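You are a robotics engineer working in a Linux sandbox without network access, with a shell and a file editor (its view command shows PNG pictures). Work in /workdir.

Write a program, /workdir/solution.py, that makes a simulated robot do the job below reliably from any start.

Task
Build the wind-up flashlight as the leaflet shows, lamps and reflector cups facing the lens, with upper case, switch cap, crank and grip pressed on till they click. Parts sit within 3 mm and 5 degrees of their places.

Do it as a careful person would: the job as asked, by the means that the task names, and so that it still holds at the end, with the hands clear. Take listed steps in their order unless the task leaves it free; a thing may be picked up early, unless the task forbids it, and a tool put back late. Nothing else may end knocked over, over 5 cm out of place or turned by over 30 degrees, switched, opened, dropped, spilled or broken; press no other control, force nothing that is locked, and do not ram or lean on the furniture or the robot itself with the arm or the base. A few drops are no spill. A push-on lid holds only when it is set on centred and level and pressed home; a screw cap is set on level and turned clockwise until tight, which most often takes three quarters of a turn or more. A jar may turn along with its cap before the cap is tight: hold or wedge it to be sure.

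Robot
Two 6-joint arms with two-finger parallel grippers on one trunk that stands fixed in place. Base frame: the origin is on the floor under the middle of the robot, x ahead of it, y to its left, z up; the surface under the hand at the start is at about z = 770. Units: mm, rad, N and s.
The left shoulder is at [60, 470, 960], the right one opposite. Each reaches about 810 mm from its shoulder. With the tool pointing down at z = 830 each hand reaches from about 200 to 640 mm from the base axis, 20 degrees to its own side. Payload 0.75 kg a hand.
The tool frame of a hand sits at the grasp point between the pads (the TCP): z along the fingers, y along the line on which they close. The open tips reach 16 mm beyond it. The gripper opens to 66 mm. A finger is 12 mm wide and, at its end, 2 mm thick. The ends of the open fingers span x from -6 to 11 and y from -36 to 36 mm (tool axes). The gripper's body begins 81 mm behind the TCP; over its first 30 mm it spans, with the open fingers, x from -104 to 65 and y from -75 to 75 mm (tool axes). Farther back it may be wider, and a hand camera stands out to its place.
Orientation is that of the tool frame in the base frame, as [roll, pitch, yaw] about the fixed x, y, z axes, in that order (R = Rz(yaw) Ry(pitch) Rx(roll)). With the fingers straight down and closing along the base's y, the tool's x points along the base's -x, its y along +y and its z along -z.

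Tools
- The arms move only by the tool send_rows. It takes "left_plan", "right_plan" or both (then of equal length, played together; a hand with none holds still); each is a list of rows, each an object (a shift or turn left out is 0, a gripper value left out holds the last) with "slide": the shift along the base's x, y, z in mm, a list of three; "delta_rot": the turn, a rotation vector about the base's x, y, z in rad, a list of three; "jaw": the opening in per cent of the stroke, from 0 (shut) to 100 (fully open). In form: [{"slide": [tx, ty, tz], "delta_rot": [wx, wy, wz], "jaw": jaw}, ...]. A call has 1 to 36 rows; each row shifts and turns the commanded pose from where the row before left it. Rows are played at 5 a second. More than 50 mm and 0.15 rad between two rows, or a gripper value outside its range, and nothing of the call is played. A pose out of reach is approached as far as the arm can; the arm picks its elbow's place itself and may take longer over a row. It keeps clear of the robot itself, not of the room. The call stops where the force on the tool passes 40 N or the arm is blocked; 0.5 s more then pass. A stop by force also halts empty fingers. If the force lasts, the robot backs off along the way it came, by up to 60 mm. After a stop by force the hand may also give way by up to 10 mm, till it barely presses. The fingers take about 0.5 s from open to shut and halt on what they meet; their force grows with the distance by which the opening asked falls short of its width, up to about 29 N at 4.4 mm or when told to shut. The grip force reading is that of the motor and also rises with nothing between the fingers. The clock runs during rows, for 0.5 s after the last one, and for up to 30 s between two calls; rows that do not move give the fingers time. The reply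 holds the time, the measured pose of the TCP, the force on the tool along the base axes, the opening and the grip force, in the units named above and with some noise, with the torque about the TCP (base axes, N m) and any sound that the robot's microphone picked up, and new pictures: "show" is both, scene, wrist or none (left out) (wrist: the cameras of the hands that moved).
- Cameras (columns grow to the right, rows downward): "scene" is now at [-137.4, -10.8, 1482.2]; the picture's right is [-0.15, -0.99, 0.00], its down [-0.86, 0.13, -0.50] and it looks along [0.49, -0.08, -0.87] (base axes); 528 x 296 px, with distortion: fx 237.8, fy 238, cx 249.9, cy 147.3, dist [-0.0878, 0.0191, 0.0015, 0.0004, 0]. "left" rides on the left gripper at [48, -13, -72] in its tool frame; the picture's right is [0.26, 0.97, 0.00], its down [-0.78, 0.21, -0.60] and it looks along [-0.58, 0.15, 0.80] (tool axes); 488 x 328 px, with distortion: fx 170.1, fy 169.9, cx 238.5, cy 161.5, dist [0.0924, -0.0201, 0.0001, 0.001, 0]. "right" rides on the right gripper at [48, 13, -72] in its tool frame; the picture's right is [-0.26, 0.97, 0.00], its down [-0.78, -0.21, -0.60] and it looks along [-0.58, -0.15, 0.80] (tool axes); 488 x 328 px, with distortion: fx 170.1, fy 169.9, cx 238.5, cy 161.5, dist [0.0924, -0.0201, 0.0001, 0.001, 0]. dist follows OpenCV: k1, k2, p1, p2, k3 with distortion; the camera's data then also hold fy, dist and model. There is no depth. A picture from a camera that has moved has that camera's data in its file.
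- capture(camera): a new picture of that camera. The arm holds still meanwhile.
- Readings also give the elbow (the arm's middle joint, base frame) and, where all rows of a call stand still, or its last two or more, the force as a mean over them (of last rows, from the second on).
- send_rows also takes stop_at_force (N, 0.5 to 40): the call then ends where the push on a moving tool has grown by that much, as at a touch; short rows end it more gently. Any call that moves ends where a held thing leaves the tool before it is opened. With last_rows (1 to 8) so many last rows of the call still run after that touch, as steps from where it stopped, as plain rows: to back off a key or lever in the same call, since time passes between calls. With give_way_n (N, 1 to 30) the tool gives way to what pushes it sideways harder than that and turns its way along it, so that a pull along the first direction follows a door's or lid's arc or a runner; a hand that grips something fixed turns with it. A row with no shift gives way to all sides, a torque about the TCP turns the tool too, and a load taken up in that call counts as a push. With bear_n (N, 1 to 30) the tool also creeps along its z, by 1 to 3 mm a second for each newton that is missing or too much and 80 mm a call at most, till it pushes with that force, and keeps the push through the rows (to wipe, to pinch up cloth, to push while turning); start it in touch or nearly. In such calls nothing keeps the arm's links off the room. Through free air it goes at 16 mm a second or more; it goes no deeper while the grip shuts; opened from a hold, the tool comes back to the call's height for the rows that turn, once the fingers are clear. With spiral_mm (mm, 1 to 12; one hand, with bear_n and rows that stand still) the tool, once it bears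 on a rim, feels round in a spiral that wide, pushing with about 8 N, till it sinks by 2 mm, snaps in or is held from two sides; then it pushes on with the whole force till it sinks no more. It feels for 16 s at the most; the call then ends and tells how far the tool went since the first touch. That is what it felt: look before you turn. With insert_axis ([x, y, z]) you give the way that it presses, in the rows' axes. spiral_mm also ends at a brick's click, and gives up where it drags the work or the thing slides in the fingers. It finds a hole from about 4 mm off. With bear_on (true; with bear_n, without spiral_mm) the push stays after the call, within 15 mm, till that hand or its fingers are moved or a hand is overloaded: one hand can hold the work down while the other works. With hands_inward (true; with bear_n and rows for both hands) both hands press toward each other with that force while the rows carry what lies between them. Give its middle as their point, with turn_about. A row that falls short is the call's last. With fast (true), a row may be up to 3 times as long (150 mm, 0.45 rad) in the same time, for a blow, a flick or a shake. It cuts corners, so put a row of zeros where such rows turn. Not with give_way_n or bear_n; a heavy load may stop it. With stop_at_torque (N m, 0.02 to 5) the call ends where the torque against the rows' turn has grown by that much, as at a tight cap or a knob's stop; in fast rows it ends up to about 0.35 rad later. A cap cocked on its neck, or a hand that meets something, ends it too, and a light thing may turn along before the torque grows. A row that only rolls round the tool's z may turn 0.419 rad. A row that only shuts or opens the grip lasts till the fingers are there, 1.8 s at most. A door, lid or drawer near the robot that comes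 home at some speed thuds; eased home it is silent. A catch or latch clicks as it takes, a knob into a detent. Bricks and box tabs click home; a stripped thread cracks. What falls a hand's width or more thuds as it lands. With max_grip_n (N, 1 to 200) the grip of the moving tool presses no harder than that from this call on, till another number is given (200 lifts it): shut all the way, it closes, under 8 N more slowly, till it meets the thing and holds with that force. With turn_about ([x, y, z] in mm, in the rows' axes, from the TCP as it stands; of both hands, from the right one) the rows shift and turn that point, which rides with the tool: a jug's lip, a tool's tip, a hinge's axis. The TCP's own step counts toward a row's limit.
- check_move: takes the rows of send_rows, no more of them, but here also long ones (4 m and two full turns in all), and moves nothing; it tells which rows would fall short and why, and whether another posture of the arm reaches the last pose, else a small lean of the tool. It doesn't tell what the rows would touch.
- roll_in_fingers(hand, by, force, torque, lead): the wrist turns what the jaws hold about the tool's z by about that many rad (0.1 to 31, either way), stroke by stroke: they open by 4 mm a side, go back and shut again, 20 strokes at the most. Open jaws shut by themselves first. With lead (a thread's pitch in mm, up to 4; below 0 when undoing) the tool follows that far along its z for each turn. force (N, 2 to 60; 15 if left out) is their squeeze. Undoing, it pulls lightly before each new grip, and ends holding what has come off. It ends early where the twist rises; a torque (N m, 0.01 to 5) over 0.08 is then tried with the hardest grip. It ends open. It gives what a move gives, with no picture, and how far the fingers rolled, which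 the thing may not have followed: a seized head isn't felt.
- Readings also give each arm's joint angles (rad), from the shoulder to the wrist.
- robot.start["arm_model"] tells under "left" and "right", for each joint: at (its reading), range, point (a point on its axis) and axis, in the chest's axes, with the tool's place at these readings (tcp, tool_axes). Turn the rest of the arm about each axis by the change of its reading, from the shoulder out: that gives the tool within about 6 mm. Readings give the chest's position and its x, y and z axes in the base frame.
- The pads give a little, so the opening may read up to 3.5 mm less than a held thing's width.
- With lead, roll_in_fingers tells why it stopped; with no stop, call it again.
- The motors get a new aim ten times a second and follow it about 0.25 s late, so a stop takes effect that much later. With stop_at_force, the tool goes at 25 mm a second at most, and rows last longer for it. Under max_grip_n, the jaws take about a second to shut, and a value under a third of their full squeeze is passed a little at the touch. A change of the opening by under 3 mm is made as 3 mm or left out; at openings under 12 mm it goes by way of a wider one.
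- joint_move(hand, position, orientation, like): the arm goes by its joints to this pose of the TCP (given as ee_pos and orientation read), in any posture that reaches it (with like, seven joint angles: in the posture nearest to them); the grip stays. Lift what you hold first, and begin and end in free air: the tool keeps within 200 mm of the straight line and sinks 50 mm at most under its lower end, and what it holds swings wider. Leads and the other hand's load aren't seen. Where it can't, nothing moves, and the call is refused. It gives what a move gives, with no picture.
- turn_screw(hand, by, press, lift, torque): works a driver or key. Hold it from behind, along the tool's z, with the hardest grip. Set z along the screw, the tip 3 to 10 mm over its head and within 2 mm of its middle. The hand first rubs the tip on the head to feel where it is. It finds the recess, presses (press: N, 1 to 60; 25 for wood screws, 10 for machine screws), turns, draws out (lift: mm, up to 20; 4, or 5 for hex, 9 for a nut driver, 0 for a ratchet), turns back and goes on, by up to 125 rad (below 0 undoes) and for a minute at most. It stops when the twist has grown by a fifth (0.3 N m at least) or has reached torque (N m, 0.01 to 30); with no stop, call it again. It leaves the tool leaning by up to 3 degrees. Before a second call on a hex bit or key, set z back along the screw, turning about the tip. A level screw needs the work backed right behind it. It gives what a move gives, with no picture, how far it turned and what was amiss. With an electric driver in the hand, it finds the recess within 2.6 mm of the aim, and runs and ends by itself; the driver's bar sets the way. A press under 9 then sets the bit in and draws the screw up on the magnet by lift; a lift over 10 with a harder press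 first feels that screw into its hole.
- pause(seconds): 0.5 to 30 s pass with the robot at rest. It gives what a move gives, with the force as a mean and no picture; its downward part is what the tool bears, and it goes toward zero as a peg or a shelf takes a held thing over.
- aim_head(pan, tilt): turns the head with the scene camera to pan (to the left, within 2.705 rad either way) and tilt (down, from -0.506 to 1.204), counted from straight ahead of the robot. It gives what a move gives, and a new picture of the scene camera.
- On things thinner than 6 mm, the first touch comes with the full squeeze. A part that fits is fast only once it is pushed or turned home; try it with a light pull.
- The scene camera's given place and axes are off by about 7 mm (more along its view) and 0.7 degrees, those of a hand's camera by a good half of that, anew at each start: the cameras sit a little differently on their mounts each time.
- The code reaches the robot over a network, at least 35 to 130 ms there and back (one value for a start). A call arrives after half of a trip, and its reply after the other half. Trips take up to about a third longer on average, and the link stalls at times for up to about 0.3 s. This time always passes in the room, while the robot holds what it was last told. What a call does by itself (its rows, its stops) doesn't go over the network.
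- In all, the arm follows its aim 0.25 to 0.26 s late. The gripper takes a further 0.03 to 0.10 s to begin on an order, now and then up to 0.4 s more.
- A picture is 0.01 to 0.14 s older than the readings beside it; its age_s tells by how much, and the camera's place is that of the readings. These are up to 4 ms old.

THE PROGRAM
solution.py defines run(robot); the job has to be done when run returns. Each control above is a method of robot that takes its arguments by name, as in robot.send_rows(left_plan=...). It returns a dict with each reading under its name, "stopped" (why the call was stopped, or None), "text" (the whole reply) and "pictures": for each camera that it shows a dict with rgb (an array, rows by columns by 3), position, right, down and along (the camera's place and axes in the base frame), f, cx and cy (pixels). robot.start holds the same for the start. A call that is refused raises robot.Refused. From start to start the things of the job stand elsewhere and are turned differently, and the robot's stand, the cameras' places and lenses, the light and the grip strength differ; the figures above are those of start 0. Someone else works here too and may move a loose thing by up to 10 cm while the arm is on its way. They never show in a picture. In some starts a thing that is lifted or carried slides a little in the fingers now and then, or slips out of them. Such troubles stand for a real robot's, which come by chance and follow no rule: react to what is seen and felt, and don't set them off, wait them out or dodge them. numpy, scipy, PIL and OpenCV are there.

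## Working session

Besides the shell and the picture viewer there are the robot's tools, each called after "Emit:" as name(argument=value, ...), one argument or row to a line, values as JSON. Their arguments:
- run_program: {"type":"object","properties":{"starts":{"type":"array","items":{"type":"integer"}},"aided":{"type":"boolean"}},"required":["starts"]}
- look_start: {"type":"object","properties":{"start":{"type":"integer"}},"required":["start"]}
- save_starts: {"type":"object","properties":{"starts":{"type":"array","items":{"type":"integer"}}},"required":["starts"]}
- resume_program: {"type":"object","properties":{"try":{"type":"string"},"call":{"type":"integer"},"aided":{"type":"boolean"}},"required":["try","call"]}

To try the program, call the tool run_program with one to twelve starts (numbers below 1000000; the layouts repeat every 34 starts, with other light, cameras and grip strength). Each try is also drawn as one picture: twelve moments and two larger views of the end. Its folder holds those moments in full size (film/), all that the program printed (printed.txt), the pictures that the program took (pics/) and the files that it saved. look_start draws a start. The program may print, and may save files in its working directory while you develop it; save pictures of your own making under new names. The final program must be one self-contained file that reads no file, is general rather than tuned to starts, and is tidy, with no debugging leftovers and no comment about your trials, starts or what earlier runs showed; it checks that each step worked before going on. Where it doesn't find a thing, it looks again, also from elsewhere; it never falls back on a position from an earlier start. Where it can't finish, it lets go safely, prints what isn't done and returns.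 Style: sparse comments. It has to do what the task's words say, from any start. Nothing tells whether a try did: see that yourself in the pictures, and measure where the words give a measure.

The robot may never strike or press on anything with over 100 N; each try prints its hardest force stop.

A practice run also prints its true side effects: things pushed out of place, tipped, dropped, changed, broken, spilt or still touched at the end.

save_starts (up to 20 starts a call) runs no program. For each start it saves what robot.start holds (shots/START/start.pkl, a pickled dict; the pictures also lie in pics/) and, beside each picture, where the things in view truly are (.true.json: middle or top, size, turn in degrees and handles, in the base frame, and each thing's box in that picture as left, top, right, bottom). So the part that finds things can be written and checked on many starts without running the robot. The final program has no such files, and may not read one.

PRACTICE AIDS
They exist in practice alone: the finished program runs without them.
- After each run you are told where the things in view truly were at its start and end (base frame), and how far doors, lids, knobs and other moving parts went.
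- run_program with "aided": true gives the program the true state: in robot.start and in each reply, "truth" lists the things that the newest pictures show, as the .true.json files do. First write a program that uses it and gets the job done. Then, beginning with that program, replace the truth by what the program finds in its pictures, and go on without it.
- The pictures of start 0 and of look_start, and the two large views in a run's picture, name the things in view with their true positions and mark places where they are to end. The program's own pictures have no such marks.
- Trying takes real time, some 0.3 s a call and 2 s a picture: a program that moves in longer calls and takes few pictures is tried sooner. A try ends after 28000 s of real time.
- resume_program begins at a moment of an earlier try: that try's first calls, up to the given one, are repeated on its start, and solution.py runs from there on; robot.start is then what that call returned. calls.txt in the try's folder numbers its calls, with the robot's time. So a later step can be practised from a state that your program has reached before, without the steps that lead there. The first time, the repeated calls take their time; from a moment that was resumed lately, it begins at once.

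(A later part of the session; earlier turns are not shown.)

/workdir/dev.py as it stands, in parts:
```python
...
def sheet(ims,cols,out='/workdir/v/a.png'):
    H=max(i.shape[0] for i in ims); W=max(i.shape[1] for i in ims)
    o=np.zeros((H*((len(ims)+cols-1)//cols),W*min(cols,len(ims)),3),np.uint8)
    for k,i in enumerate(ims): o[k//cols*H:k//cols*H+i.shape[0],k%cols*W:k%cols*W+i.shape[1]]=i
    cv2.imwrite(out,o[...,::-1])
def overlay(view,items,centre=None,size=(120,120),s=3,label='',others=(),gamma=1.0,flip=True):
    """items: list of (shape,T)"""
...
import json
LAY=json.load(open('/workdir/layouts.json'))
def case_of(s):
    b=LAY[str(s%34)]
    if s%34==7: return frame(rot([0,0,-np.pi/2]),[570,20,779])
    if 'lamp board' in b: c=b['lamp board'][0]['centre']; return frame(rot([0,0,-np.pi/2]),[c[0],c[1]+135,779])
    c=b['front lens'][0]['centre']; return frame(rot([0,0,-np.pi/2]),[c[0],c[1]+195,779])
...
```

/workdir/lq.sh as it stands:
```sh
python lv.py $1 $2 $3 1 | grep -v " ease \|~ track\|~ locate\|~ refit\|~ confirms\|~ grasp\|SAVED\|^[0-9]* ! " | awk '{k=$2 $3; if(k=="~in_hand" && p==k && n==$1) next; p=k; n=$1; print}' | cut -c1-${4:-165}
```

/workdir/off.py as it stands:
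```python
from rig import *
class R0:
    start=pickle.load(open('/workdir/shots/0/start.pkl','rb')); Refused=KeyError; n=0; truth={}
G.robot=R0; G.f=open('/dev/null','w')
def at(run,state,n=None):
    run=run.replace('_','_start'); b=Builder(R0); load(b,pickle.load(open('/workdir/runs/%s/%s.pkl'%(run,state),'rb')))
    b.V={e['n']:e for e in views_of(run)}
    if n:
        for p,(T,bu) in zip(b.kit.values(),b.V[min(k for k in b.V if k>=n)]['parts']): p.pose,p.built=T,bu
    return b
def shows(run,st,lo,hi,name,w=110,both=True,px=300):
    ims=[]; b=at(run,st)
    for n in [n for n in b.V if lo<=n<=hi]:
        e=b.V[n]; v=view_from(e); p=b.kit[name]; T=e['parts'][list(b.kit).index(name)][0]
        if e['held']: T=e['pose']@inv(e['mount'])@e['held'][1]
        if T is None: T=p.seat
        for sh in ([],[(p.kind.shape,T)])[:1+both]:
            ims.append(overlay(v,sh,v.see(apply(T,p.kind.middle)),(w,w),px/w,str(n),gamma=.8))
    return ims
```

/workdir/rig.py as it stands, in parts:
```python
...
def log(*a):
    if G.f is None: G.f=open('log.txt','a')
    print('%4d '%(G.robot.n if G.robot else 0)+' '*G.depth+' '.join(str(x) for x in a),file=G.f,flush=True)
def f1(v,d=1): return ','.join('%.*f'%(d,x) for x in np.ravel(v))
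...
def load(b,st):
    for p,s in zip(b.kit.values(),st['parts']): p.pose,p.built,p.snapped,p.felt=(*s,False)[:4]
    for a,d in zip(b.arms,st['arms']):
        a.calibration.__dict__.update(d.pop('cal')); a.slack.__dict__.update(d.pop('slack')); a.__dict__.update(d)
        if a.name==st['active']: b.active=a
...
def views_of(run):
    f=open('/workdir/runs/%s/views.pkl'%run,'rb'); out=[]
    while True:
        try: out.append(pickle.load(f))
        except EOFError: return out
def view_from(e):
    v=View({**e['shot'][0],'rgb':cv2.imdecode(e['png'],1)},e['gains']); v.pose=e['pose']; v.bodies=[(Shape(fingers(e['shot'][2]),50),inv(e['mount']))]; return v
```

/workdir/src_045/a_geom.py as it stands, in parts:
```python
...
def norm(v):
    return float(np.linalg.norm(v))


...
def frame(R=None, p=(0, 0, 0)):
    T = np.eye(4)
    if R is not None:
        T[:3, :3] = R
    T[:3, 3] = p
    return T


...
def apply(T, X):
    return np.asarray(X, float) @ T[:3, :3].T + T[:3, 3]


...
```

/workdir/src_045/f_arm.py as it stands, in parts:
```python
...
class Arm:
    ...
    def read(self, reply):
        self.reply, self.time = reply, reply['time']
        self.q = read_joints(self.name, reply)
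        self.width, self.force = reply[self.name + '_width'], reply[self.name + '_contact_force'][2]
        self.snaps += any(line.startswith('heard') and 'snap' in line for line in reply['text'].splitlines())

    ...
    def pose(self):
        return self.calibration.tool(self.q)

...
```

Emit:
run_program(
  starts=[164,165,166,168,170,171,172,173,174,175],
  aided=true,
)

```text
start 164: the program ran to its end; ended at 1656 s after 848 calls; force stops 0; side effects: none; picture: runs/046_start164/film.png
truly, at the start (base frame, mm): dynamo middle [352.0, 249.0, 791.0], turned -153.0 degrees; storage cell middle [454.0, 247.0, 789.0], turned 56.0 degrees; storage cell middle [518.0, 149.0, 789.0], turned -4.0 degrees; small gear middle [553.0, 293.0, 779.0], turned 30.0 degrees; middle gear middle [391.0, 103.0, 786.0], turned -145.0 degrees; drive gear middle [386.0, 171.0, 792.0], turned -157.0 degrees; lamp board middle [520.0, -165.0, 794.0], turned -90.0 degrees; triple reflector middle [555.0, -326.0, 791.0], turned -37.0 degrees; front lens middle [520.0, -225.0, 794.0], turned -90.0 degrees; upper case middle [410.0, -30.0, 792.0], turned -90.0 degrees; switch cap middle [444.0, -240.0, 783.0], turned -55.0 degrees; winding crank middle [362.0, -208.0, 786.0], turned 81.0 degrees; crank grip middle [497.0, -197.0, 786.0], turned -80.0 degrees; assembly board middle [460.0, -30.0, 779.0], turned -90.0 degrees; new white battery middle [362.0, 380.0, 798.0], turned 147.0 degrees; dead battery middle [398.0, 380.0, 798.0], turned 147.0 degrees
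truly, at the end (base frame, mm): dynamo middle [521.0, 22.0, 795.0], turned 10.0 degrees; storage cell middle [505.0, -64.0, 793.0], turned 168.0 degrees; storage cell middle [536.0, -63.0, 793.0], turned 58.0 degrees; small gear middle [521.0, 3.0, 805.0], turned -88.0 degrees; middle gear middle [521.0, -21.0, 808.0], turned -156.0 degrees; drive gear middle [521.0, -47.0, 818.0], turned -35.0 degrees; lamp board middle [522.0, -79.0, 798.0], turned -90.0 degrees; front lens middle [522.0, -100.0, 798.0], turned -90.0 degrees; upper case middle [521.0, -29.0, 812.0], turned -90.0 degrees; switch cap middle [521.0, -81.0, 824.0], turned -82.0 degrees; winding crank middle [520.0, -72.0, 833.0], turned 87.0 degrees; crank grip middle [519.0, -100.0, 843.0], turned -98.0 degrees; new white battery middle [362.0, 425.0, 798.0], turned 147.0 degrees; new white battery middle [362.0, 470.0, 798.0], turned 147.0 degrees; new white battery middle [362.0, 380.0, 798.0], turned 147.0 degrees; dead battery middle [398.0, 425.0, 798.0], turned 147.0 degrees
The flashlight is built.
dyna:48 firs:47 seco:46 smal:56 midd:55 driv:59 lamp:58 refl:65 lens:59 uppe:78 swit:54 cran:102 grip:57 calls 848 real 1525 cpu 156

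start 165: the program ran to its end; ended at 1921 s after 965 calls; force stops 0; side effects: none; picture: runs/046_start165/film.png
truly, at the start (base frame, mm): dynamo middle [603.0, 191.0, 791.0], turned 179.0 degrees; storage cell middle [421.0, 243.0, 789.0], turned -86.0 degrees; storage cell middle [564.0, 237.0, 789.0], turned -7.0 degrees; small gear middle [571.0, 365.0, 779.0], turned -108.0 degrees; middle gear middle [454.0, 353.0, 785.0], turned 39.0 degrees; drive gear middle [490.0, 278.0, 792.0], turned 58.0 degrees; lamp board middle [570.0, -65.0, 794.0], turned -90.0 degrees; triple reflector middle [420.0, -67.0, 794.0], turned -3.0 degrees; front lens middle [570.0, -125.0, 794.0], turned -90.0 degrees; upper case middle [439.0, 118.0, 792.0], turned 78.0 degrees; switch cap middle [450.0, -16.0, 783.0], turned -143.0 degrees; winding crank middle [502.0, -125.0, 786.0], turned -125.0 degrees; crank grip middle [538.0, -195.0, 786.0], turned -7.0 degrees; assembly board middle [510.0, 70.0, 779.0], turned -90.0 degrees; lower case middle [570.0, 70.0, 796.0], turned -90.0 degrees; new white battery middle [412.0, 480.0, 798.0], turned 147.0 degrees
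truly, at the end (base frame, mm): upper case middle [571.0, 71.0, 812.0], turned -90.0 degrees; switch cap middle [571.0, 19.0, 824.0], turned -104.0 degrees; winding crank middle [573.0, 28.0, 833.0], turned 95.0 degrees; crank grip middle [575.0, 0.0, 843.0], turned -100.0 degrees; battery stand middle [430.0, 525.0, 781.0], turned -90.0 degrees; untested alkaline battery middle [692.0, -306.0, 779.0], turned 17.0 degrees
truly, parts that move: grey torch zoom head slides from 0 (shut) to 14 (open) mm: 0 at the start, 0 to 0 on the way, 0 at the end; test key slides from 0 (shut) to 2 (open) mm: -0 at the start, -0 to -0 on the way, -0 at the end
The flashlight is built.
dyna:46 firs:46 seco:42 smal:55 midd:49 driv:54 lamp:49 refl:90 lens:49 uppe:142 swit:69 cran:105 grip:108 calls 965 real 1709 cpu 179

start 166: the program ran to its end; ended at 1762 s after 864 calls; force stops 0; side effects: none; picture: runs/046_start166/film.png
truly, at the start (base frame, mm): dynamo middle [252.0, 97.0, 791.0], turned -37.0 degrees; storage cell middle [293.0, 175.0, 789.0], turned 163.0 degrees; storage cell middle [379.0, 242.0, 789.0], turned 160.0 degrees; small gear middle [446.0, 249.0, 788.0], turned 78.0 degrees; middle gear middle [367.0, 194.0, 786.0], turned 139.0 degrees; drive gear middle [467.0, 359.0, 789.0], turned -141.0 degrees; lamp board middle [420.0, -65.0, 794.0], turned -90.0 degrees; triple reflector middle [264.0, -103.0, 794.0], turned -116.0 degrees; front lens middle [420.0, -125.0, 794.0], turned -90.0 degrees; upper case middle [310.0, 70.0, 792.0], turned -90.0 degrees; switch cap middle [444.0, -152.0, 783.0], turned 161.0 degrees; winding crank middle [495.0, -110.0, 777.0], turned -122.0 degrees; crank grip middle [374.0, -60.0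, 786.0], turned -14.0 degrees; assembly board middle [360.0, 70.0, 779.0], turned -90.0 degrees; lower case middle [420.0, 70.0, 796.0], turned -90.0 degrees; flat battery box middle [558.0, -135.0, 791.0], turned -81.0 degrees
truly, at the end (base frame, mm): upper case middle [421.0, 71.0, 812.0], turned -90.0 degrees; switch cap middle [421.0, 19.0, 824.0], turned 176.0 degrees; winding crank middle [425.0, 28.0, 833.0], turned 96.0 degrees; crank grip middle [428.0, 1.0, 843.0], turned 162.0 degrees; dead battery middle [298.0, 480.0, 798.0], turned 147.0 degrees; new white battery middle [262.0, 480.0, 798.0], turned 147.0 degrees; dead battery middle [298.0, 525.0, 798.0], turned 147.0 degrees; new white battery middle [262.0, 525.0, 798.0], turned 147.0 degrees; battery stand middle [280.0, 525.0, 781.0], turned -90.0 degrees; dead battery middle [298.0, 570.0, 798.0], turned 147.0 degrees; new white battery middle [262.0, 570.0, 798.0], turned 147.0 degrees; rechargeable battery middle [561.0, -449.0, 779.0], turned -14.0 degrees; rechargeable battery box middle [575.0, -416.0, 791.0], turned -104.0 degrees; sponge middle [565.0, -530.0, 786.0]; rechargeable battery middle [576.0, -440.0, 779.0], turned 168.0 degrees; rechargeable battery middle [578.0, -391.0, 779.0], turned -38.0 degrees
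truly, parts that move: test key slides from 0 (shut) to 2 (open) mm: -0 at the start, -0 to -0 on the way, -0 at the end
The flashlight is built.
dyna:50 firs:45 seco:48 smal:52 midd:48 driv:52 lamp:55 refl:51 lens:52 uppe:71 swit:56 cran:168 grip:51 calls 864 real 1566 cpu 147

start 168: the program ran to its end; ended at 2077 s after 989 calls; force stops 0; side effects: none; picture: runs/046_start168/film.png
truly, at the start (base frame, mm): dynamo middle [406.0, 202.0, 791.0], turned -67.0 degrees; storage cell middle [353.0, 129.0, 789.0], turned 84.0 degrees; storage cell middle [557.0, 223.0, 789.0], turned -65.0 degrees; small gear middle [494.0, 151.0, 788.0], turned 164.0 degrees; middle gear middle [580.0, -109.0, 782.0], turned 90.0 degrees; drive gear middle [421.0, 91.0, 792.0], turned 93.0 degrees; lamp board middle [520.0, -165.0, 794.0], turned -90.0 degrees; triple reflector middle [585.0, -148.0, 791.0], turned -89.0 degrees; front lens middle [520.0, -225.0, 794.0], turned -90.0 degrees; upper case middle [404.0, -64.0, 792.0], turned 93.0 degrees; switch cap middle [414.0, -336.0, 774.0], turned -16.0 degrees; winding crank middle [575.0, -284.0, 782.0], turned -81.0 degrees; crank grip middle [469.0, -329.0, 777.0], turned -112.0 degrees; assembly board middle [460.0, -30.0, 779.0], turned -90.0 degrees; lower case middle [520.0, -30.0, 796.0], turned -90.0 degrees; new white battery middle [362.0, 380.0, 798.0], turned 147.0 degrees
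truly, at the end (base frame, mm): drive gear middle [521.0, -48.0, 818.0], turned 86.0 degrees; triple reflector middle [521.0, -90.0, 798.0], turned -90.0 degrees; front lens middle [521.0, -100.0, 798.0], turned -90.0 degrees; upper case middle [521.0, -29.0, 812.0], turned -91.0 degrees; winding crank middle [525.0, -72.0, 832.0], turned 98.0 degrees; new white battery middle [362.0, 425.0, 798.0], turned 147.0 degrees; new white battery middle [362.0, 470.0, 798.0], turned 147.0 degrees; dead battery middle [398.0, 425.0, 798.0], turned 147.0 degrees; battery stand middle [380.0, 425.0, 781.0], turned -90.0 degrees; test battery box middle [642.0, -380.0, 791.0], turned -95.0 degrees
truly, parts that move: test key slides from 0 (shut) to 2 (open) mm: -0 at the start, -0 to -0 on the way, -0 at the end
The flashlight is built.
dyna:42 firs:41 seco:68 smal:46 midd:51 driv:54 lamp:48 refl:105 lens:47 uppe:123 swit:93 cran:154 grip:52 calls 989 real 1832 cpu 198

start 170: the program ran to its end; ended at 1678 s after 857 calls; force stops 0; side effects: none; picture: runs/046_start170/film.png
truly, at the start (base frame, mm): dynamo middle [303.0, 185.0, 791.0], turned 111.0 degrees; storage cell middle [359.0, 199.0, 789.0], turned 135.0 degrees; storage cell middle [383.0, 251.0, 789.0], turned -106.0 degrees; small gear middle [444.0, 388.0, 779.0], turned -43.0 degrees; middle gear middle [345.0, 366.0, 781.0], turned 5.0 degrees; drive gear middle [274.0, 279.0, 792.0], turned -115.0 degrees; lamp board middle [420.0, -65.0, 794.0], turned -90.0 degrees; triple reflector middle [496.0, -178.0, 776.0], turned 14.0 degrees; front lens middle [420.0, -125.0, 794.0], turned -90.0 degrees; upper case middle [310.0, 70.0, 792.0], turned -90.0 degrees; switch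 cap middle [267.0, -205.0, 783.0], turned -155.0 degrees; winding crank middle [259.0, -77.0, 786.0], turned 79.0 degrees; crank grip middle [323.0, -48.0, 786.0], turned 54.0 degrees; assembly board middle [360.0, 70.0, 779.0], turned -90.0 degrees; lower case middle [420.0, 70.0, 796.0], turned -90.0 degrees; dead battery middle [298.0, 480.0, 798.0], turned 147.0 degrees
truly, at the end (base frame, mm): upper case middle [420.0, 71.0, 812.0], turned -89.0 degrees; switch cap middle [421.0, 19.0, 824.0], turned 129.0 degrees; winding crank middle [422.0, 28.0, 833.0], turned 93.0 degrees; crank grip middle [423.0, 0.0, 843.0], turned 163.0 degrees; dead battery middle [298.0, 480.0, 798.0], turned 147.0 degrees; new white battery middle [262.0, 480.0, 798.0], turned 147.0 degrees; dead battery middle [298.0, 525.0, 798.0], turned 147.0 degrees; new white battery middle [262.0, 525.0, 798.0], turned 147.0 degrees; battery stand middle [280.0, 525.0, 781.0], turned -90.0 degrees; dead battery middle [298.0, 570.0, 798.0], turned 147.0 degrees; new white battery middle [262.0, 570.0, 798.0], turned 147.0 degrees; rechargeable battery middle [561.0, -449.0, 779.0], turned -14.0 degrees; untested alkaline battery middle [542.0, -306.0, 779.0], turned 17.0 degrees; rechargeable battery box middle [575.0, -416.0, 791.0], turned -104.0 degrees; test battery box middle [542.0, -280.0, 791.0], turned -95.0 degrees; rechargeable battery middle [576.0, -440.0, 779.0], turned 168.0 degrees
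truly, parts that move: test key slides from 0 (shut) to 2 (open) mm: -0 at the start, -0 to -0 on the way, -0 at the end
The flashlight is built.
dyna:46 firs:48 seco:48 smal:49 midd:53 driv:57 lamp:49 refl:109 lens:45 uppe:69 swit:57 cran:108 grip:56 calls 857 real 1484 cpu 153

start 171: the program ran to its end; ended at 1721 s after 888 calls; force stops 0; side effects: none; picture: runs/046_start171/film.png
truly, at the start (base frame, mm): dynamo middle [507.0, 132.0, 791.0], turned -157.0 degrees; storage cell middle [535.0, 302.0, 780.0], turned 138.0 degrees; storage cell middle [426.0, 240.0, 789.0], turned -132.0 degrees; small gear middle [462.0, 337.0, 779.0], turned -23.0 degrees; middle gear middle [527.0, 217.0, 783.0], turned 122.0 degrees; drive gear middle [316.0, 226.0, 792.0], turned 171.0 degrees; lamp board middle [470.0, -115.0, 794.0], turned -90.0 degrees; triple reflector middle [347.0, -228.0, 794.0], turned 143.0 degrees; front lens middle [470.0, -175.0, 794.0], turned -90.0 degrees; upper case middle [345.0, 72.0, 792.0], turned 108.0 degrees; switch cap middle [420.0, -273.0, 774.0], turned 116.0 degrees; winding crank middle [371.0, -131.0, 786.0], turned -141.0 degrees; crank grip middle [546.0, -36.0, 779.0], turned -5.0 degrees; assembly board middle [410.0, 20.0, 779.0], turned -90.0 degrees; lower case middle [470.0, 20.0, 796.0], turned -90.0 degrees; dead battery middle [348.0, 430.0, 798.0], turned 147.0 degrees
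truly, at the end (base frame, mm): triple reflector middle [472.0, -40.0, 798.0], turned -90.0 degrees; front lens middle [472.0, -50.0, 798.0], turned -90.0 degrees; upper case middle [471.0, 21.0, 812.0], turned -90.0 degrees; switch cap middle [471.0, -31.0, 824.0], turned 104.0 degrees; winding crank middle [472.0, -22.0, 833.0], turned 94.0 degrees; crank grip middle [474.0, -50.0, 843.0], turned -81.0 degrees; battery stand middle [330.0, 475.0, 781.0], turned -90.0 degrees; untested alkaline battery middle [592.0, -356.0, 779.0], turned 17.0 degrees; test battery box middle [592.0, -330.0, 791.0], turned -95.0 degrees; untested alkaline battery middle [589.0, -317.0, 779.0], turned 157.0 degrees; rechargeable battery box middle [625.0, -466.0, 791.0], turned -104.0 degrees; untested alkaline battery middle [600.0, -295.0, 779.0], turned -3.0 degrees; rechargeable battery middle [626.0, -490.0, 779.0], turned 168.0 degrees; sponge middle [615.0, -580.0, 786.0]; flat battery box middle [608.0, -185.0, 791.0], turned -81.0 degrees
truly, parts that move: test key slides from 0 (shut) to 2 (open) mm: -0 at the start, -0 to -0 on the way, -0 at the end
The flashlight is built.
dyna:53 firs:59 seco:46 smal:48 midd:51 driv:59 lamp:61 refl:56 lens:54 uppe:70 swit:56 cran:113 grip:67 calls 888 real 1557 cpu 146

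start 172: the program ran to its end; ended at 2210 s after 1133 calls; force stops 0; side effects: none; picture: runs/046_start172/film.png
truly, at the start (base frame, mm): dynamo middle [405.0, 206.0, 791.0], turned -2.0 degrees; storage cell middle [409.0, 117.0, 789.0], turned 98.0 degrees; storage cell middle [527.0, 206.0, 789.0], turned 62.0 degrees; small gear middle [504.0, 345.0, 779.0], turned -23.0 degrees; middle gear middle [580.0, 165.0, 782.0], turned 158.0 degrees; drive gear middle [406.0, 253.0, 792.0], turned 8.0 degrees; lamp board middle [520.0, -115.0, 794.0], turned -90.0 degrees; triple reflector middle [593.0, -151.0, 776.0], turned 72.0 degrees; front lens middle [520.0, -175.0, 794.0], turned -90.0 degrees; upper case middle [410.0, 20.0, 792.0], turned -90.0 degrees; switch cap middle [465.0, 25.0, 783.0], turned 158.0 degrees; winding crank middle [428.0, -273.0, 782.0], turned 55.0 degrees; crank grip middle [469.0, -67.0, 786.0], turned -15.0 degrees; assembly board middle [460.0, 20.0, 779.0], turned -90.0 degrees; lower case middle [520.0, 20.0, 796.0], turned -90.0 degrees; new white battery middle [362.0, 430.0, 798.0], turned 147.0 degrees
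truly, at the end (base frame, mm): upper case middle [520.0, 21.0, 812.0], turned -89.0 degrees; switch cap middle [521.0, -31.0, 824.0], turned 150.0 degrees; winding crank middle [519.0, -22.0, 833.0], turned 87.0 degrees; crank grip middle [517.0, -50.0, 843.0], turned -83.0 degrees; new white battery middle [362.0, 430.0, 798.0], turned 147.0 degrees; new white battery middle [362.0, 475.0, 798.0], turned 147.0 degrees; dead battery middle [398.0, 430.0, 798.0], turned 147.0 degrees; new white battery middle [362.0, 520.0, 798.0], turned 147.0 degrees; dead battery middle [398.0, 475.0, 798.0], turned 147.0 degrees; battery stand middle [380.0, 475.0, 781.0], turned -90.0 degrees; dead battery middle [398.0, 520.0, 798.0], turned 147.0 degrees; untested alkaline battery middle [642.0, -356.0, 779.0], turned 17.0 degrees; test battery box middle [642.0, -330.0, 791.0], turned -95.0 degrees; untested alkaline battery middle [650.0, -295.0, 779.0], turned -3.0 degrees
reflector: the fingers are blocked
reflector: the fingers are blocked
reflector: the fingers are blocked
upper case: the hand does not get there
The flashlight is built.
dyna:52 firs:46 seco:46 smal:47 midd:49 driv:59 lamp:66 refl:224 lens:63 uppe:137 swit:56 cran:117 grip:108 calls 1133 real 1953 cpu 184

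start 173: the program ran to its end; ended at 2047 s after 1073 calls; force stops 0; side effects: none; picture: runs/046_start173/film.png
truly, at the start (base frame, mm): dynamo middle [354.0, 208.0, 791.0], turned -128.0 degrees; storage cell middle [540.0, 199.0, 777.0], turned -93.0 degrees; storage cell middle [474.0, 312.0, 789.0], turned -70.0 degrees; small gear middle [478.0, 249.0, 788.0], turned 83.0 degrees; middle gear middle [364.0, 338.0, 786.0], turned 25.0 degrees; drive gear middle [530.0, 323.0, 789.0], turned 13.0 degrees; lamp board middle [470.0, -65.0, 794.0], turned -90.0 degrees; triple reflector middle [496.0, -203.0, 794.0], turned 31.0 degrees; front lens middle [470.0, -125.0, 794.0], turned -90.0 degrees; upper case middle [360.0, 70.0, 792.0], turned -90.0 degrees; winding crank middle [404.0, -75.0, 786.0], turned 28.0 degrees; crank grip middle [448.0, -198.0, 786.0], turned 106.0 degrees; assembly board middle [410.0, 70.0, 779.0], turned -90.0 degrees; lower case middle [470.0, 70.0, 796.0], turned -90.0 degrees; flashlight leaflet middle [672.0, 173.0, 903.0], turned -90.0 degrees; dead battery middle [348.0, 480.0, 798.0], turned 147.0 degrees
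truly, at the end (base frame, mm): upper case middle [472.0, 72.0, 812.0], turned -90.0 degrees; switch cap middle [472.0, 20.0, 824.0], turned -25.0 degrees; winding crank middle [473.0, 29.0, 833.0], turned 91.0 degrees; crank grip middle [473.0, 1.0, 843.0], turned -169.0 degrees; battery stand middle [330.0, 525.0, 781.0], turned -90.0 degrees; new white battery middle [312.0, 570.0, 798.0], turned 147.0 degrees; dead battery middle [348.0, 570.0, 798.0], turned 147.0 degrees; untested alkaline battery middle [592.0, -306.0, 779.0], turned 17.0 degrees; test battery box middle [592.0, -280.0, 791.0], turned -95.0 degrees; rechargeable battery box middle [625.0, -416.0, 791.0], turned -104.0 degrees; rechargeable battery middle [626.0, -440.0, 779.0], turned 168.0 degrees; untested alkaline battery middle [589.0, -267.0, 779.0], turned 157.0 degrees; rechargeable battery middle [628.0, -391.0, 779.0], turned -38.0 degrees; sponge middle [615.0, -530.0, 786.0]; tail cap middle [730.0, -535.0, 867.0], turned -90.0 degrees
truly, parts that move: test key slides from 0 (shut) to 2 (open) mm: -0 at the start, -0 to -0 on the way, -0 at the end
lamp board: the lamp board does not find its seat
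crank: the fingers are blocked
The flashlight is built.
dyna:51 firs:44 seco:93 smal:58 midd:53 driv:62 lamp:157 refl:102 lens:61 uppe:63 swit:62 cran:142 grip:63 calls 1073 real 1800 cpu 159

start 174: the program ran to its end; ended at 1640 s after 913 calls; force stops 0; side effects: none; picture: runs/046_start174/film.png
truly, at the start (base frame, mm): dynamo middle [261.0, -120.0, 791.0], turned 149.0 degrees; storage cell middle [269.0, 132.0, 789.0], turned -135.0 degrees; small gear middle [391.0, 241.0, 788.0], turned -73.0 degrees; middle gear middle [486.0, 157.0, 781.0], turned 17.0 degrees; drive gear middle [324.0, 157.0, 792.0], turned -25.0 degrees; lamp board middle [420.0, -115.0, 794.0], turned -90.0 degrees; triple reflector middle [364.0, -150.0, 794.0], turned -16.0 degrees; front lens middle [420.0, -175.0, 794.0], turned -90.0 degrees; upper case middle [310.0, 20.0, 792.0], turned -90.0 degrees; switch cap middle [419.0, -226.0, 783.0], turned -145.0 degrees; winding crank middle [344.0, -268.0, 783.0], turned -79.0 degrees; crank grip middle [325.0, -80.0, 786.0], turned 43.0 degrees; assembly board middle [360.0, 20.0, 779.0], turned -90.0 degrees; lower case middle [420.0, 20.0, 796.0], turned -90.0 degrees; flashlight leaflet middle [615.0, 120.0, 903.0], turned -90.0 degrees; flat battery box middle [558.0, -185.0, 791.0], turned -81.0 degrees
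truly, at the end (base frame, mm): upper case middle [420.0, 21.0, 812.0], turned -89.0 degrees; switch cap middle [421.0, -31.0, 824.0], turned -109.0 degrees; winding crank middle [424.0, -22.0, 833.0], turned 98.0 degrees; crank grip middle [428.0, -49.0, 843.0], turned 177.0 degrees; dead battery middle [298.0, 430.0, 798.0], turned 147.0 degrees; dead battery middle [298.0, 475.0, 798.0], turned 147.0 degrees; new white battery middle [262.0, 475.0, 798.0], turned 147.0 degrees; dead battery middle [298.0, 520.0, 798.0], turned 147.0 degrees; battery stand middle [280.0, 475.0, 781.0], turned -90.0 degrees; new white battery middle [262.0, 520.0, 798.0], turned 147.0 degrees; untested alkaline battery middle [542.0, -356.0, 779.0], turned 17.0 degrees; test battery box middle [542.0, -330.0, 791.0], turned -95.0 degrees; untested alkaline battery middle [539.0, -317.0, 779.0], turned 157.0 degrees; rechargeable battery middle [561.0, -499.0, 779.0], turned -14.0 degrees; rechargeable battery box middle [575.0, -466.0, 791.0], turned -104.0 degrees; rechargeable battery middle [578.0, -441.0, 779.0], turned -38.0 degrees
truly, parts that move: test key slides from 0 (shut) to 2 (open) mm: -0 at the start, -0 to -0 on the way, -0 at the end
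The flashlight is built.
dyna:58 firs:42 seco:46 smal:48 midd:42 driv:59 lamp:55 refl:59 lens:46 uppe:150 swit:52 cran:143 grip:52 calls 913 real 1488 cpu 137

start 175: the program ran to its end; ended at 1611 s after 817 calls; force stops 0; side effects: none; picture: runs/046_start175/film.png
truly, at the start (base frame, mm): dynamo middle [296.0, 77.0, 791.0], turned 65.0 degrees; storage cell middle [256.0, -48.0, 789.0], turned 39.0 degrees; storage cell middle [408.0, 295.0, 780.0], turned 170.0 degrees; small gear middle [373.0, 116.0, 788.0], turned -169.0 degrees; middle gear middle [352.0, 232.0, 786.0], turned -155.0 degrees; drive gear middle [469.0, 111.0, 792.0], turned 12.0 degrees; lamp board middle [420.0, -165.0, 794.0], turned -90.0 degrees; triple reflector middle [260.0, -130.0, 794.0], turned -76.0 degrees; front lens middle [420.0, -225.0, 794.0], turned -90.0 degrees; upper case middle [310.0, -30.0, 792.0], turned -90.0 degrees; winding crank middle [338.0, -227.0, 786.0], turned -59.0 degrees; crank grip middle [413.0, -285.0, 786.0], turned -144.0 degrees; assembly board middle [360.0, -30.0, 779.0], turned -90.0 degrees; lower case middle [420.0, -30.0, 796.0], turned -90.0 degrees; flashlight leaflet middle [616.0, 113.0, 903.0], turned -93.0 degrees; flat battery box middle [558.0, -235.0, 791.0], turned -81.0 degrees
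truly, at the end (base frame, mm): dynamo middle [421.0, 23.0, 795.0], turned 76.0 degrees; storage cell middle [405.0, -63.0, 793.0], turned -54.0 degrees; storage cell middle [436.0, -64.0, 793.0], turned 20.0 degrees; small gear middle [420.0, 3.0, 805.0], turned -167.0 degrees; middle gear middle [420.0, -21.0, 808.0], turned -77.0 degrees; drive gear middle [421.0, -47.0, 818.0], turned 15.0 degrees; lamp board middle [421.0, -79.0, 798.0], turned -90.0 degrees; triple reflector middle [421.0, -90.0, 798.0], turned -90.0 degrees; front lens middle [421.0, -101.0, 798.0], turned -90.0 degrees; upper case middle [420.0, -29.0, 812.0], turned -90.0 degrees; winding crank middle [424.0, -72.0, 833.0], turned 95.0 degrees; crank grip middle [426.0, -100.0, 843.0], turned 152.0 degrees; new white battery middle [262.0, 425.0, 798.0], turned 147.0 degrees; dead battery middle [298.0, 470.0, 798.0], turned 147.0 degrees; new white battery middle [262.0, 470.0, 798.0], turned 147.0 degrees; new white battery middle [262.0, 380.0, 798.0], turned 147.0 degrees
The flashlight is built.
dyna:47 firs:47 seco:49 smal:51 midd:49 driv:52 lamp:51 refl:91 lens:43 uppe:67 swit:53 cran:106 grip:49 calls 817 real 1411 cpu 157
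```

```bash
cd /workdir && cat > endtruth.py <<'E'
from off import *
import glob
for d in sorted(glob.glob('/workdir/runs/%s_start*'%sys.argv[1])):
    last={}
    for e in views_of(os.path.basename(d)):
        for k,l in e['truth'].items():
            if k!='storage cell' or len(l)==2: last[k]=(e['n'],l)
    n=e['n']
    u=last['upper case'][1][0]; lc=last.get('lower case')
    B=inv(frame(rot(EZ*u['yaw']*DEG),(*u['centre'][:2],779)))
    out=[]
    for name,kind,host,place in STEPS:
        if name=='second cell': continue
        m,l=last[TNAME[name]]
        for t in l:
            c=apply(B,t['centre'])
            out.append('%s%s %s t%s%s'%(name[:4],'' if n-m<40 else '(-%d)'%(n-m),f1(c,0),t.get('tilt',0),' y%.0f'%(t['yaw']-u['yaw']) if name in('lamp board','reflector','crank') else ''))
    print(d[-3:],' | '.join(out))
E
python endtruth.py 046
```

```text
164 dyna -51,0,16 t0 | firs 35,-16,14 t0 | firs 34,15,14 t0 | smal -32,0,26 t0 | midd -8,0,29 t0 | driv 18,0,39 t2 | lamp 50,1,19 t0 y0 | refl 61,1,19 t0 y0 | lens 71,1,19 t0 | uppe 0,0,33 t0 | swit 52,0,45 t0 | cran 43,-1,54 t2 y177 | grip 71,-2,64 t2
165 dyna -52,-1,16 t0 | firs(-423) 34,-17,14 t0 | firs(-423) 34,14,14 t0 | smal -32,0,26 t0 | midd -8,0,29 t0 | driv 19,0,39 t2 | lamp(-109) 51,-1,19 t0 y0 | refl 61,-1,19 t0 y0 | lens 71,0,19 t0 | uppe 0,0,33 t0 | swit 52,0,45 t0 | cran 43,2,54 t2 y185 | grip 71,4,64 t2
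166 dyna -52,0,16 t0 | firs 34,-15,14 t0 | firs 34,15,14 t0 | smal -32,0,26 t0 | midd -8,0,29 t0 | driv 18,1,39 t4 | lamp(-45) 50,0,19 t0 y-1 | refl 60,0,19 t0 y-1 | lens 71,0,19 t0 | uppe 0,0,33 t0 | swit 52,0,45 t0 | cran 43,4,54 t4 y186 | grip 70,7,64 t4
168 dyna -52,0,16 t0 | firs(-341) 35,-15,14 t0 | firs(-341) 35,15,14 t0 | smal -32,-1,26 t0 | midd -8,-0,29 t0 | driv 19,0,39 t2 | lamp 50,1,19 t0 y1 | refl 61,1,19 t0 y1 | lens 71,1,19 t0 | uppe 0,0,33 t0 | swit 52,1,45 t0 | cran 43,5,53 t2 y189 | grip 71,9,64 t2
170 dyna -52,1,16 t0 | firs 34,-16,14 t0 | firs 34,14,14 t0 | smal -32,-0,26 t0 | midd -8,0,29 t0 | driv 18,-0,39 t2 | lamp 50,-1,19 t0 y0 | refl 61,-1,19 t180 y-1 | lens 71,-1,19 t0 | uppe 0,0,33 t0 | swit 52,0,45 t0 | cran 43,1,54 t2 y182 | grip 71,2,64 t2
171 dyna -52,-1,16 t0 | firs(-337) 34,-15,14 t0 | firs(-337) 35,15,14 t180 | smal -32,0,26 t0 | midd -8,0,29 t0 | driv 18,0,39 t2 | lamp(-269) 50,0,19 t0 y0 | refl 61,1,19 t0 y0 | lens 71,1,19 t0 | uppe 0,0,33 t0 | swit 52,0,45 t0 | cran 43,1,54 t2 y184 | grip 71,3,64 t2
172 dyna -52,1,16 t0 | firs 34,-16,14 t0 | firs 34,14,14 t0 | smal -32,1,26 t0 | midd -8,0,29 t0 | driv 19,-0,39 t2 | lamp 50,0,19 t0 y0 | refl 60,-0,19 t180 y-1 | lens 71,-0,19 t0 | uppe -0,0,33 t0 | swit 52,0,45 t0 | cran 43,-2,54 t2 y176 | grip 71,-4,64 t2
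173 dyna -52,1,16 t0 | firs(-329) 35,-16,14 t180 | firs(-329) 36,14,14 t0 | smal -32,0,26 t0 | midd -8,0,29 t0 | driv 19,0,39 t2 | lamp(-56) 51,0,19 t0 y0 | refl 60,1,19 t0 y0 | lens 71,0,19 t0 | uppe 0,0,33 t0 | swit 52,0,45 t0 | cran 43,1,54 t2 y181 | grip 71,1,64 t2
174 dyna -52,2,16 t0 | firs(-396) 34,-16,14 t0 | firs(-396) 34,15,14 t0 | smal -33,-1,27 t3 | midd -8,1,29 t0 | driv 18,-0,39 t2 | lamp(-248) 50,-1,19 t0 y0 | refl 61,-0,19 t0 y-1 | lens 71,-0,19 t0 | uppe -0,0,33 t0 | swit 52,0,45 t0 | cran 43,3,54 t2 y187 | grip 70,7,64 t2
175 dyna -52,1,16 t0 | firs 34,-15,14 t0 | firs 35,16,14 t0 | smal -32,0,26 t0 | midd -8,0,29 t0 | driv 18,1,39 t3 | lamp 50,1,19 t0 y0 | refl 61,1,19 t0 y0 | lens 72,1,19 t0 | uppe 0,0,33 t0 | swit 52,0,45 t0 | cran 43,4,54 t3 y185 | grip 71,6,64 t3
```

```bash
cd /workdir && cat > t74.py <<'E'
from off import *
import json
L=json.load(open('layouts.json'))
for k in (sorted(L,key=int) if isinstance(L,dict) else range(len(L))):
    ts=L[k] if isinstance(L[k],list) else sum([v if isinstance(v,list) else [v] for v in L[k].values()],[])
    print(k,[(t['name'][:6],t.get('tilt',0)) for t in ts if t['name'] in('storage cell','triple reflector') and t.get('tilt',0)>5],end='; ')
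ims=[]
for run in ('046_start171','046_start173'):
    E=views_of(run); got=0
    for e in E:
        l=e['truth'].get('storage cell',[])
        if len(l)==2 and any(t.get('tilt',0)>170 for t in l) and e['held'] is None and norm(np.subtract(l[0]['centre'],l[1]['centre']))<35:
            v=view_from(e); c=np.array([34,0,20.])
            if norm(v.pose[:3,3]-c)<160 and v.shows(v.see(c)):
                ims.append(overlay(v,[],v.see(c),(70,70),4,run[-3:]+' %d'%e['n'],gamma=.8)); got+=1
                if got==4: break
    for e in E[:60]:
        l=e['truth'].get('storage cell',[])
        if l: print(run,e['n'],[(t['centre'],t.get('tilt')) for t in l]); break
sheet(ims,4)
E
python t74.py
```

```text
0 [('triple', 90)]; 1 []; 2 [('triple', 90), ('triple', 90)]; 3 [('storag', 90), ('storag', 90)]; 4 []; 5 []; 6 [('triple', 16)]; Traceback (most recent call last):
  File "/workdir/t74.py", line 6, in <module>
    print(k,[(t['name'][:6],t.get('tilt',0)) for t in ts if t['name'] in('storage cell','triple reflector') and t.get('tilt',0)>5],end='; ')
                                                            ~^^^^^^^^
KeyError: 'name'
```

View /workdir/v/a.png

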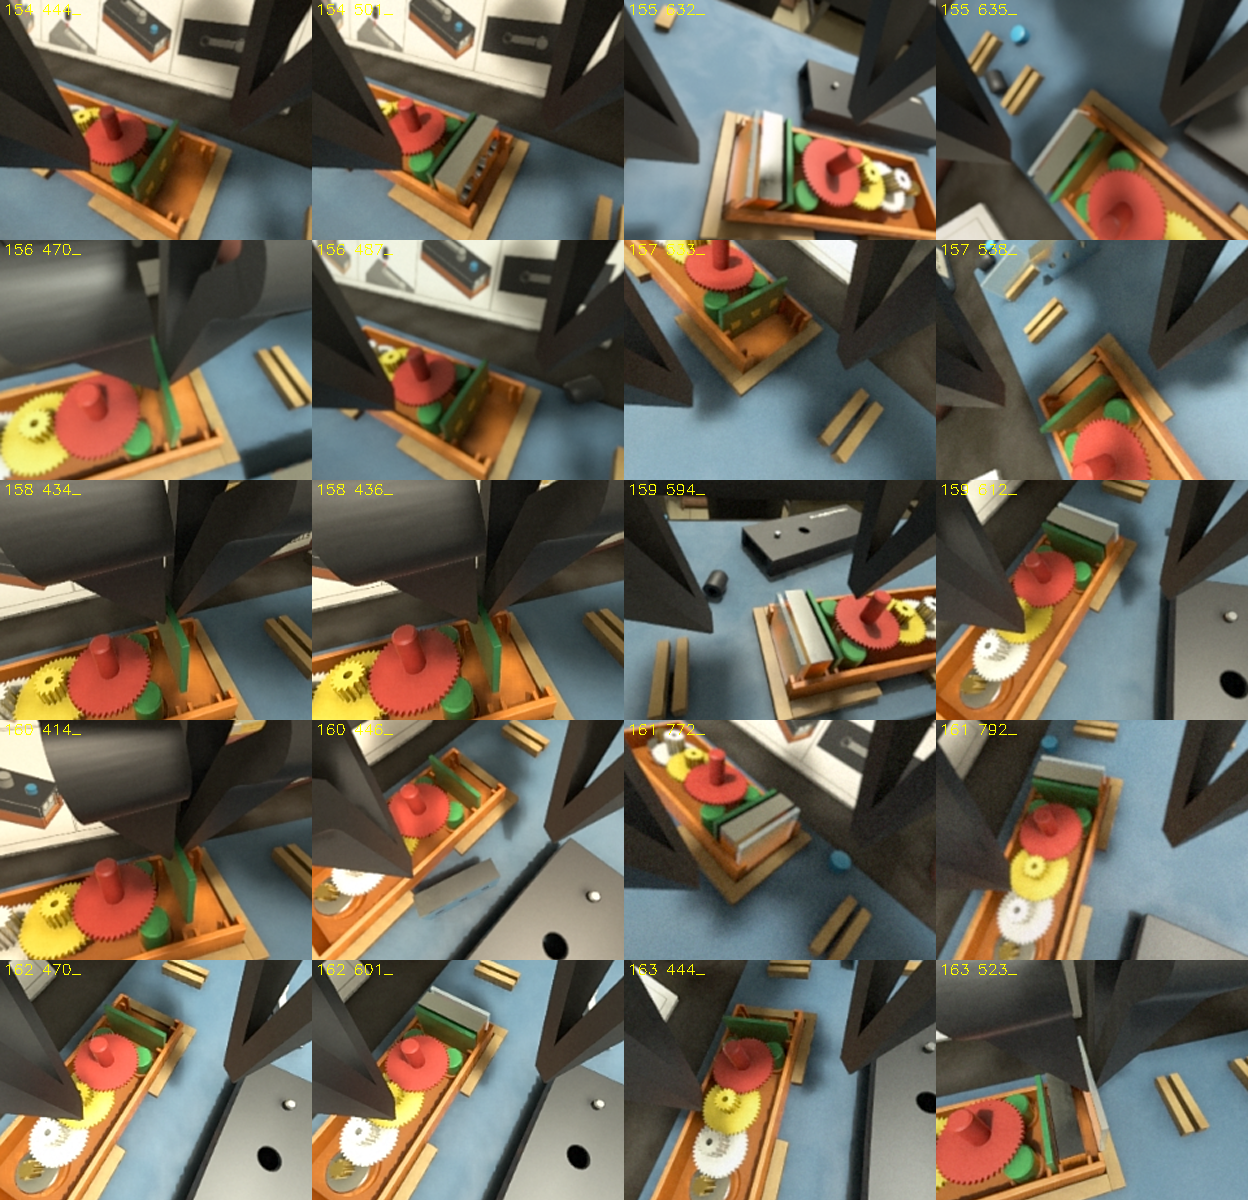

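```bash
cd /workdir && python - <<'E'
s=open('t74.py').read()
i=s.index("L=json"); j=s.index("ims=[]")
s=s[:i]+s[j:]
s=s.replace("overlay(v,[],v.see(c)","overlay(v,[],v.see(c)")
open('t74.py','w').write(s)
E
python t74.py && python -c "
import cv2; print(cv2.imread('/workdir/v/a.png').shape)"; sh lq.sh 046_171 105 220 150 | grep -v "lower \|is_free" | head -50
```

```text
046_start171 22 [([535.0, 302.0, 780.0], 0), ([426.0, 240.0, 789.0], 0)]
046_start173 21 [([540.0, 199.0, 777.0], 90), ([474.0, 312.0, 789.0], 0)]
(560, 1120, 3)
107 < inspect True first cell@-160.3,-100.7,7.6 t90 TRUE -160.0,-101.0,8.0 t90
107 > grasp left first cell@-160.3,-100.7,7.6 t90 T(-8.3,0.0,30.0 l38) . 0.00
120 l grip -165.2,-95.2,6.0 z 6.0|2 > -165.2,-95.2 w13.7
125 ~ in_hand first cell sup 0.08/0.15 n28 at 36.8,15.4,49.3 t0.5  TRUE 37.0,15.0,48.0 t179
127 ~ in_hand first cell sup 0.20/0.15 n27 at 35.1,15.6,28.0 t0.3  TRUE 35.0,16.0,27.0 t179
127 > descend left -12.2,-0.0,29.5 34.1,15.3,3.5 0.00
139 < descend True
143 l grip 36.6,18.4,23.3 z 23.3|-0 > 36.6,18.4 w17.6
153 < track True first cell@34.5,15.5,13.5 t1 TRUE 35.0,16.0,14.0 t180 mis 0.3,-0.5,0.6
153 ==== DONE first cell@34.5,15.5,13.5 t1 TRUE 35.0,16.0,14.0 t180 mis 0.3,-0.5,0.6
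153 ==== BUILD second cell robot time 350 real 416 cpu 60 MB 345
160 ~ inspect first cell sup 0.25/0.15 n192 at -282.2,64.7,1.1 t0.4  TRUE -282.0,65.0,1.0 t0
160 < inspect True second cell@-282.1,64.7,1.2 t0 TRUE -282.0,65.0,1.0 t0
160 > grasp left second cell@-282.1,64.7,1.2 t0 T(-6.1,0.0,31.5 l30) . 0.00
171 l grip -279.5,68.0,9.0 z 9.0|2 > -279.5,68.0 w13.7
176 ~ in_hand first cell sup 0.14/0.15 n70 at 35.6,-17.9,41.0 t0.2  TRUE 35.0,16.0,14.0 t180
178 ~ in_hand first cell sup 0.11/0.15 n70 at 33.6,-13.8,29.0 t0.5  TRUE 35.0,16.0,14.0 t180
178 > descend left 12.5,0.0,29.8 34.3,-14.8,3.5 -0.00
188 < descend True
189 l grip 34.9,-11.2,21.2 z 21.2|-1 > 34.9,-11.2 w17.6
199 < track True second cell@34.0,-14.8,13.4 t0 TRUE 34.0,-15.0,14.0 t0 mis 0.3,-0.6,0.4
199 ==== DONE second cell@34.0,-14.8,13.4 t0 TRUE 34.0,-15.0,14.0 t0 mis 0.3,-0.6,0.4
199 ==== BUILD small gear robot time 436 real 472 cpu 65 MB 345
206 ~ inspect small gear sup 0.39/0.26 n336 at -317.5,-8.5,0.7 t0.4  TRUE -317.0,-8.0,0.0 t0
206 < inspect True small gear@-317.5,-8.5,0.7 t0 TRUE -317.0,-8.0,0.0 t0
206 > grasp left small gear@-317.5,-8.5,0.7 t0 T(-2.9,0.0,25.7 l15) 11.60 0.00
217 l grip -316.4,-8.7,1.7 z 1.7|4 > -316.4,-8.7 w9.4
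```

View /workdir/v/a.png

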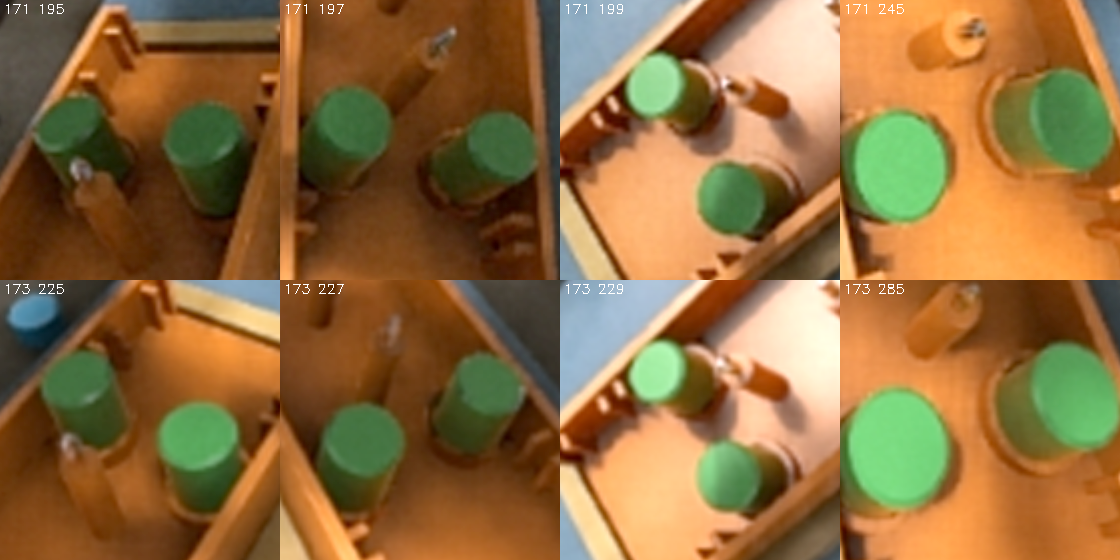

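```bash
cd /workdir && cat > t75.py <<'E'
from off import *
import glob
# jumps of loose parts between pictures, while not held
for d in sorted(glob.glob('/workdir/runs/%s_start*'%sys.argv[1])):
    run=os.path.basename(d); last={}; out=[]; held=set()
    txt=open(d+'/log.txt').read()
    L=int(txt.split('layout ')[1].split()[0]); B=inv(case_of(L))
    import re
    gr=[(int(m[1]),m[2]) for m in re.finditer(r'(\d+) +> grasp \w+ ([a-z ]+)@',txt)]
    for e in views_of(run):
        for k,l in e['truth'].items():
            if k not in TNAME.values() or k=='lower case': continue
            for t in l:
                c=apply(B,t['centre']); old=last.setdefault(k,[])
                near=min(old,key=lambda o:norm(o[1]-c)) if old else None
                if near is None or (k=='storage cell' and len(old)<2 and norm(near[1]-c)>20): old.append([e['n'],c,t.get('tilt',0)]); continue
                first=min([n for n,name in gr if TNAME[name]==k] or [9999])
                if e['n']<=first and (norm(near[1]-c)>5 or abs(near[2]-t.get('tilt',0))>20): out.append('%s %d-%d %s t%d>%s t%d'%(k,near[0],e['n'],f1(near[1],0),near[2],f1(c,0),t.get('tilt',0)))
                near[:]=e['n'],c,t.get('tilt',0)
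    print(run[-3:],'; '.join(out))
E
python t75.py 046; python t75.py 044;  sh lq.sh 046_171 50 107 150 | tail -14
```

```text
164 
165 
166 small gear 92-94 -179,26,9 t0>-241,5,9 t0
168 
170 
171 storage cell 94-96 -220,-44,10 t0>-160,-101,8 t90
172 dynamo 47-49 -186,-115,12 t0>-96,-142,12 t0
173 
174 
175 
122 
124 
125 
127 
128 switch cap 641-646 132,-148,4 t0>200,-95,4 t0
129 
130 upper case 232-235 -0,-110,13 t0>66,-102,13 t0
133 
135 
153 
63 l grip -111.7,38.1,15.7 z 15.7|2 > -111.7,38.1 w5.5
68 ~ in_hand dynamo sup 0.15/0.21 n71 at -50.1,-0.7,46.0 t0.3  TRUE -50.0,0.0,46.0 t0
70 ~ in_hand dynamo sup 0.15/0.21 n75 at -52.0,-0.5,28.6 t0.3  TRUE -52.0,0.0,29.0 t0
70 > descend left 5.7,-0.0,31.1 -52.1,-0.0,3.5 0.00
77 l lower -52.2,1.4,24.5 z 24.5|0 21.9|1 20.4|1 19.7|6 > -50.9,0.4 w5.5
80 < descend True
83 l grip -51.4,-0.5,19.4 z 19.4|-0 > -51.4,-0.5 w11.3
94 < track True dynamo@-51.8,-0.2,15.4 t0 TRUE -52.0,0.0,16.0 t0 mis 0.3,-0.3,0.1
94 ==== DONE dynamo@-51.8,-0.2,15.4 t0 TRUE -52.0,0.0,16.0 t0 mis 0.3,-0.3,0.1
94 ==== BUILD first cell robot time 236 real 332 cpu 52 MB 345
101 ~ inspect first cell sup 0.01/0.15 n193 at -220.0,-44.1,10.5 t0.1  TRUE -160.0,-101.0,8.0 t90
101 < inspect False first cell@-220.0,-44.2,10.4 t0 TRUE -160.0,-101.0,8.0 t90
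107 < inspect True first cell@-160.3,-100.7,7.6 t90 TRUE -160.0,-101.0,8.0 t90
107 > grasp left first cell@-160.3,-100.7,7.6 t90 T(-8.3,0.0,30.0 l38) . 0.00
```

```bash
cd /workdir && awk '$1>=94 && $1<=97' runs/046_start171/log.txt | grep " \. " | cut -c1-120; grep -n "==== BUILD" runs/046_start172/log.txt | awk '{print $2,$5,$6}' | tr '\n' ';'
```

```text
  94     . l shot 1 pad -66.4,45.0,41.5 w65.9 F0,-1,2  
  95      . l travel 31 pad -247.8,-83.5,29.9 w65.9 F1,0,2  
  96      . l shot 1 pad -247.9,-83.6,29.4 w65.9 F1,0,2  
  97      . l travel 22 pad -184.6,-73.8,35.9 w65.9 F1,-1,0  
42 dynamo robot;94 first cell;140 second cell;186 small gear;233 middle gear;282 drive gear;341 lamp board;407 reflector robot;631 lens robot;707 upper case;844 switch cap;900 crank robot;==== robot time;
```

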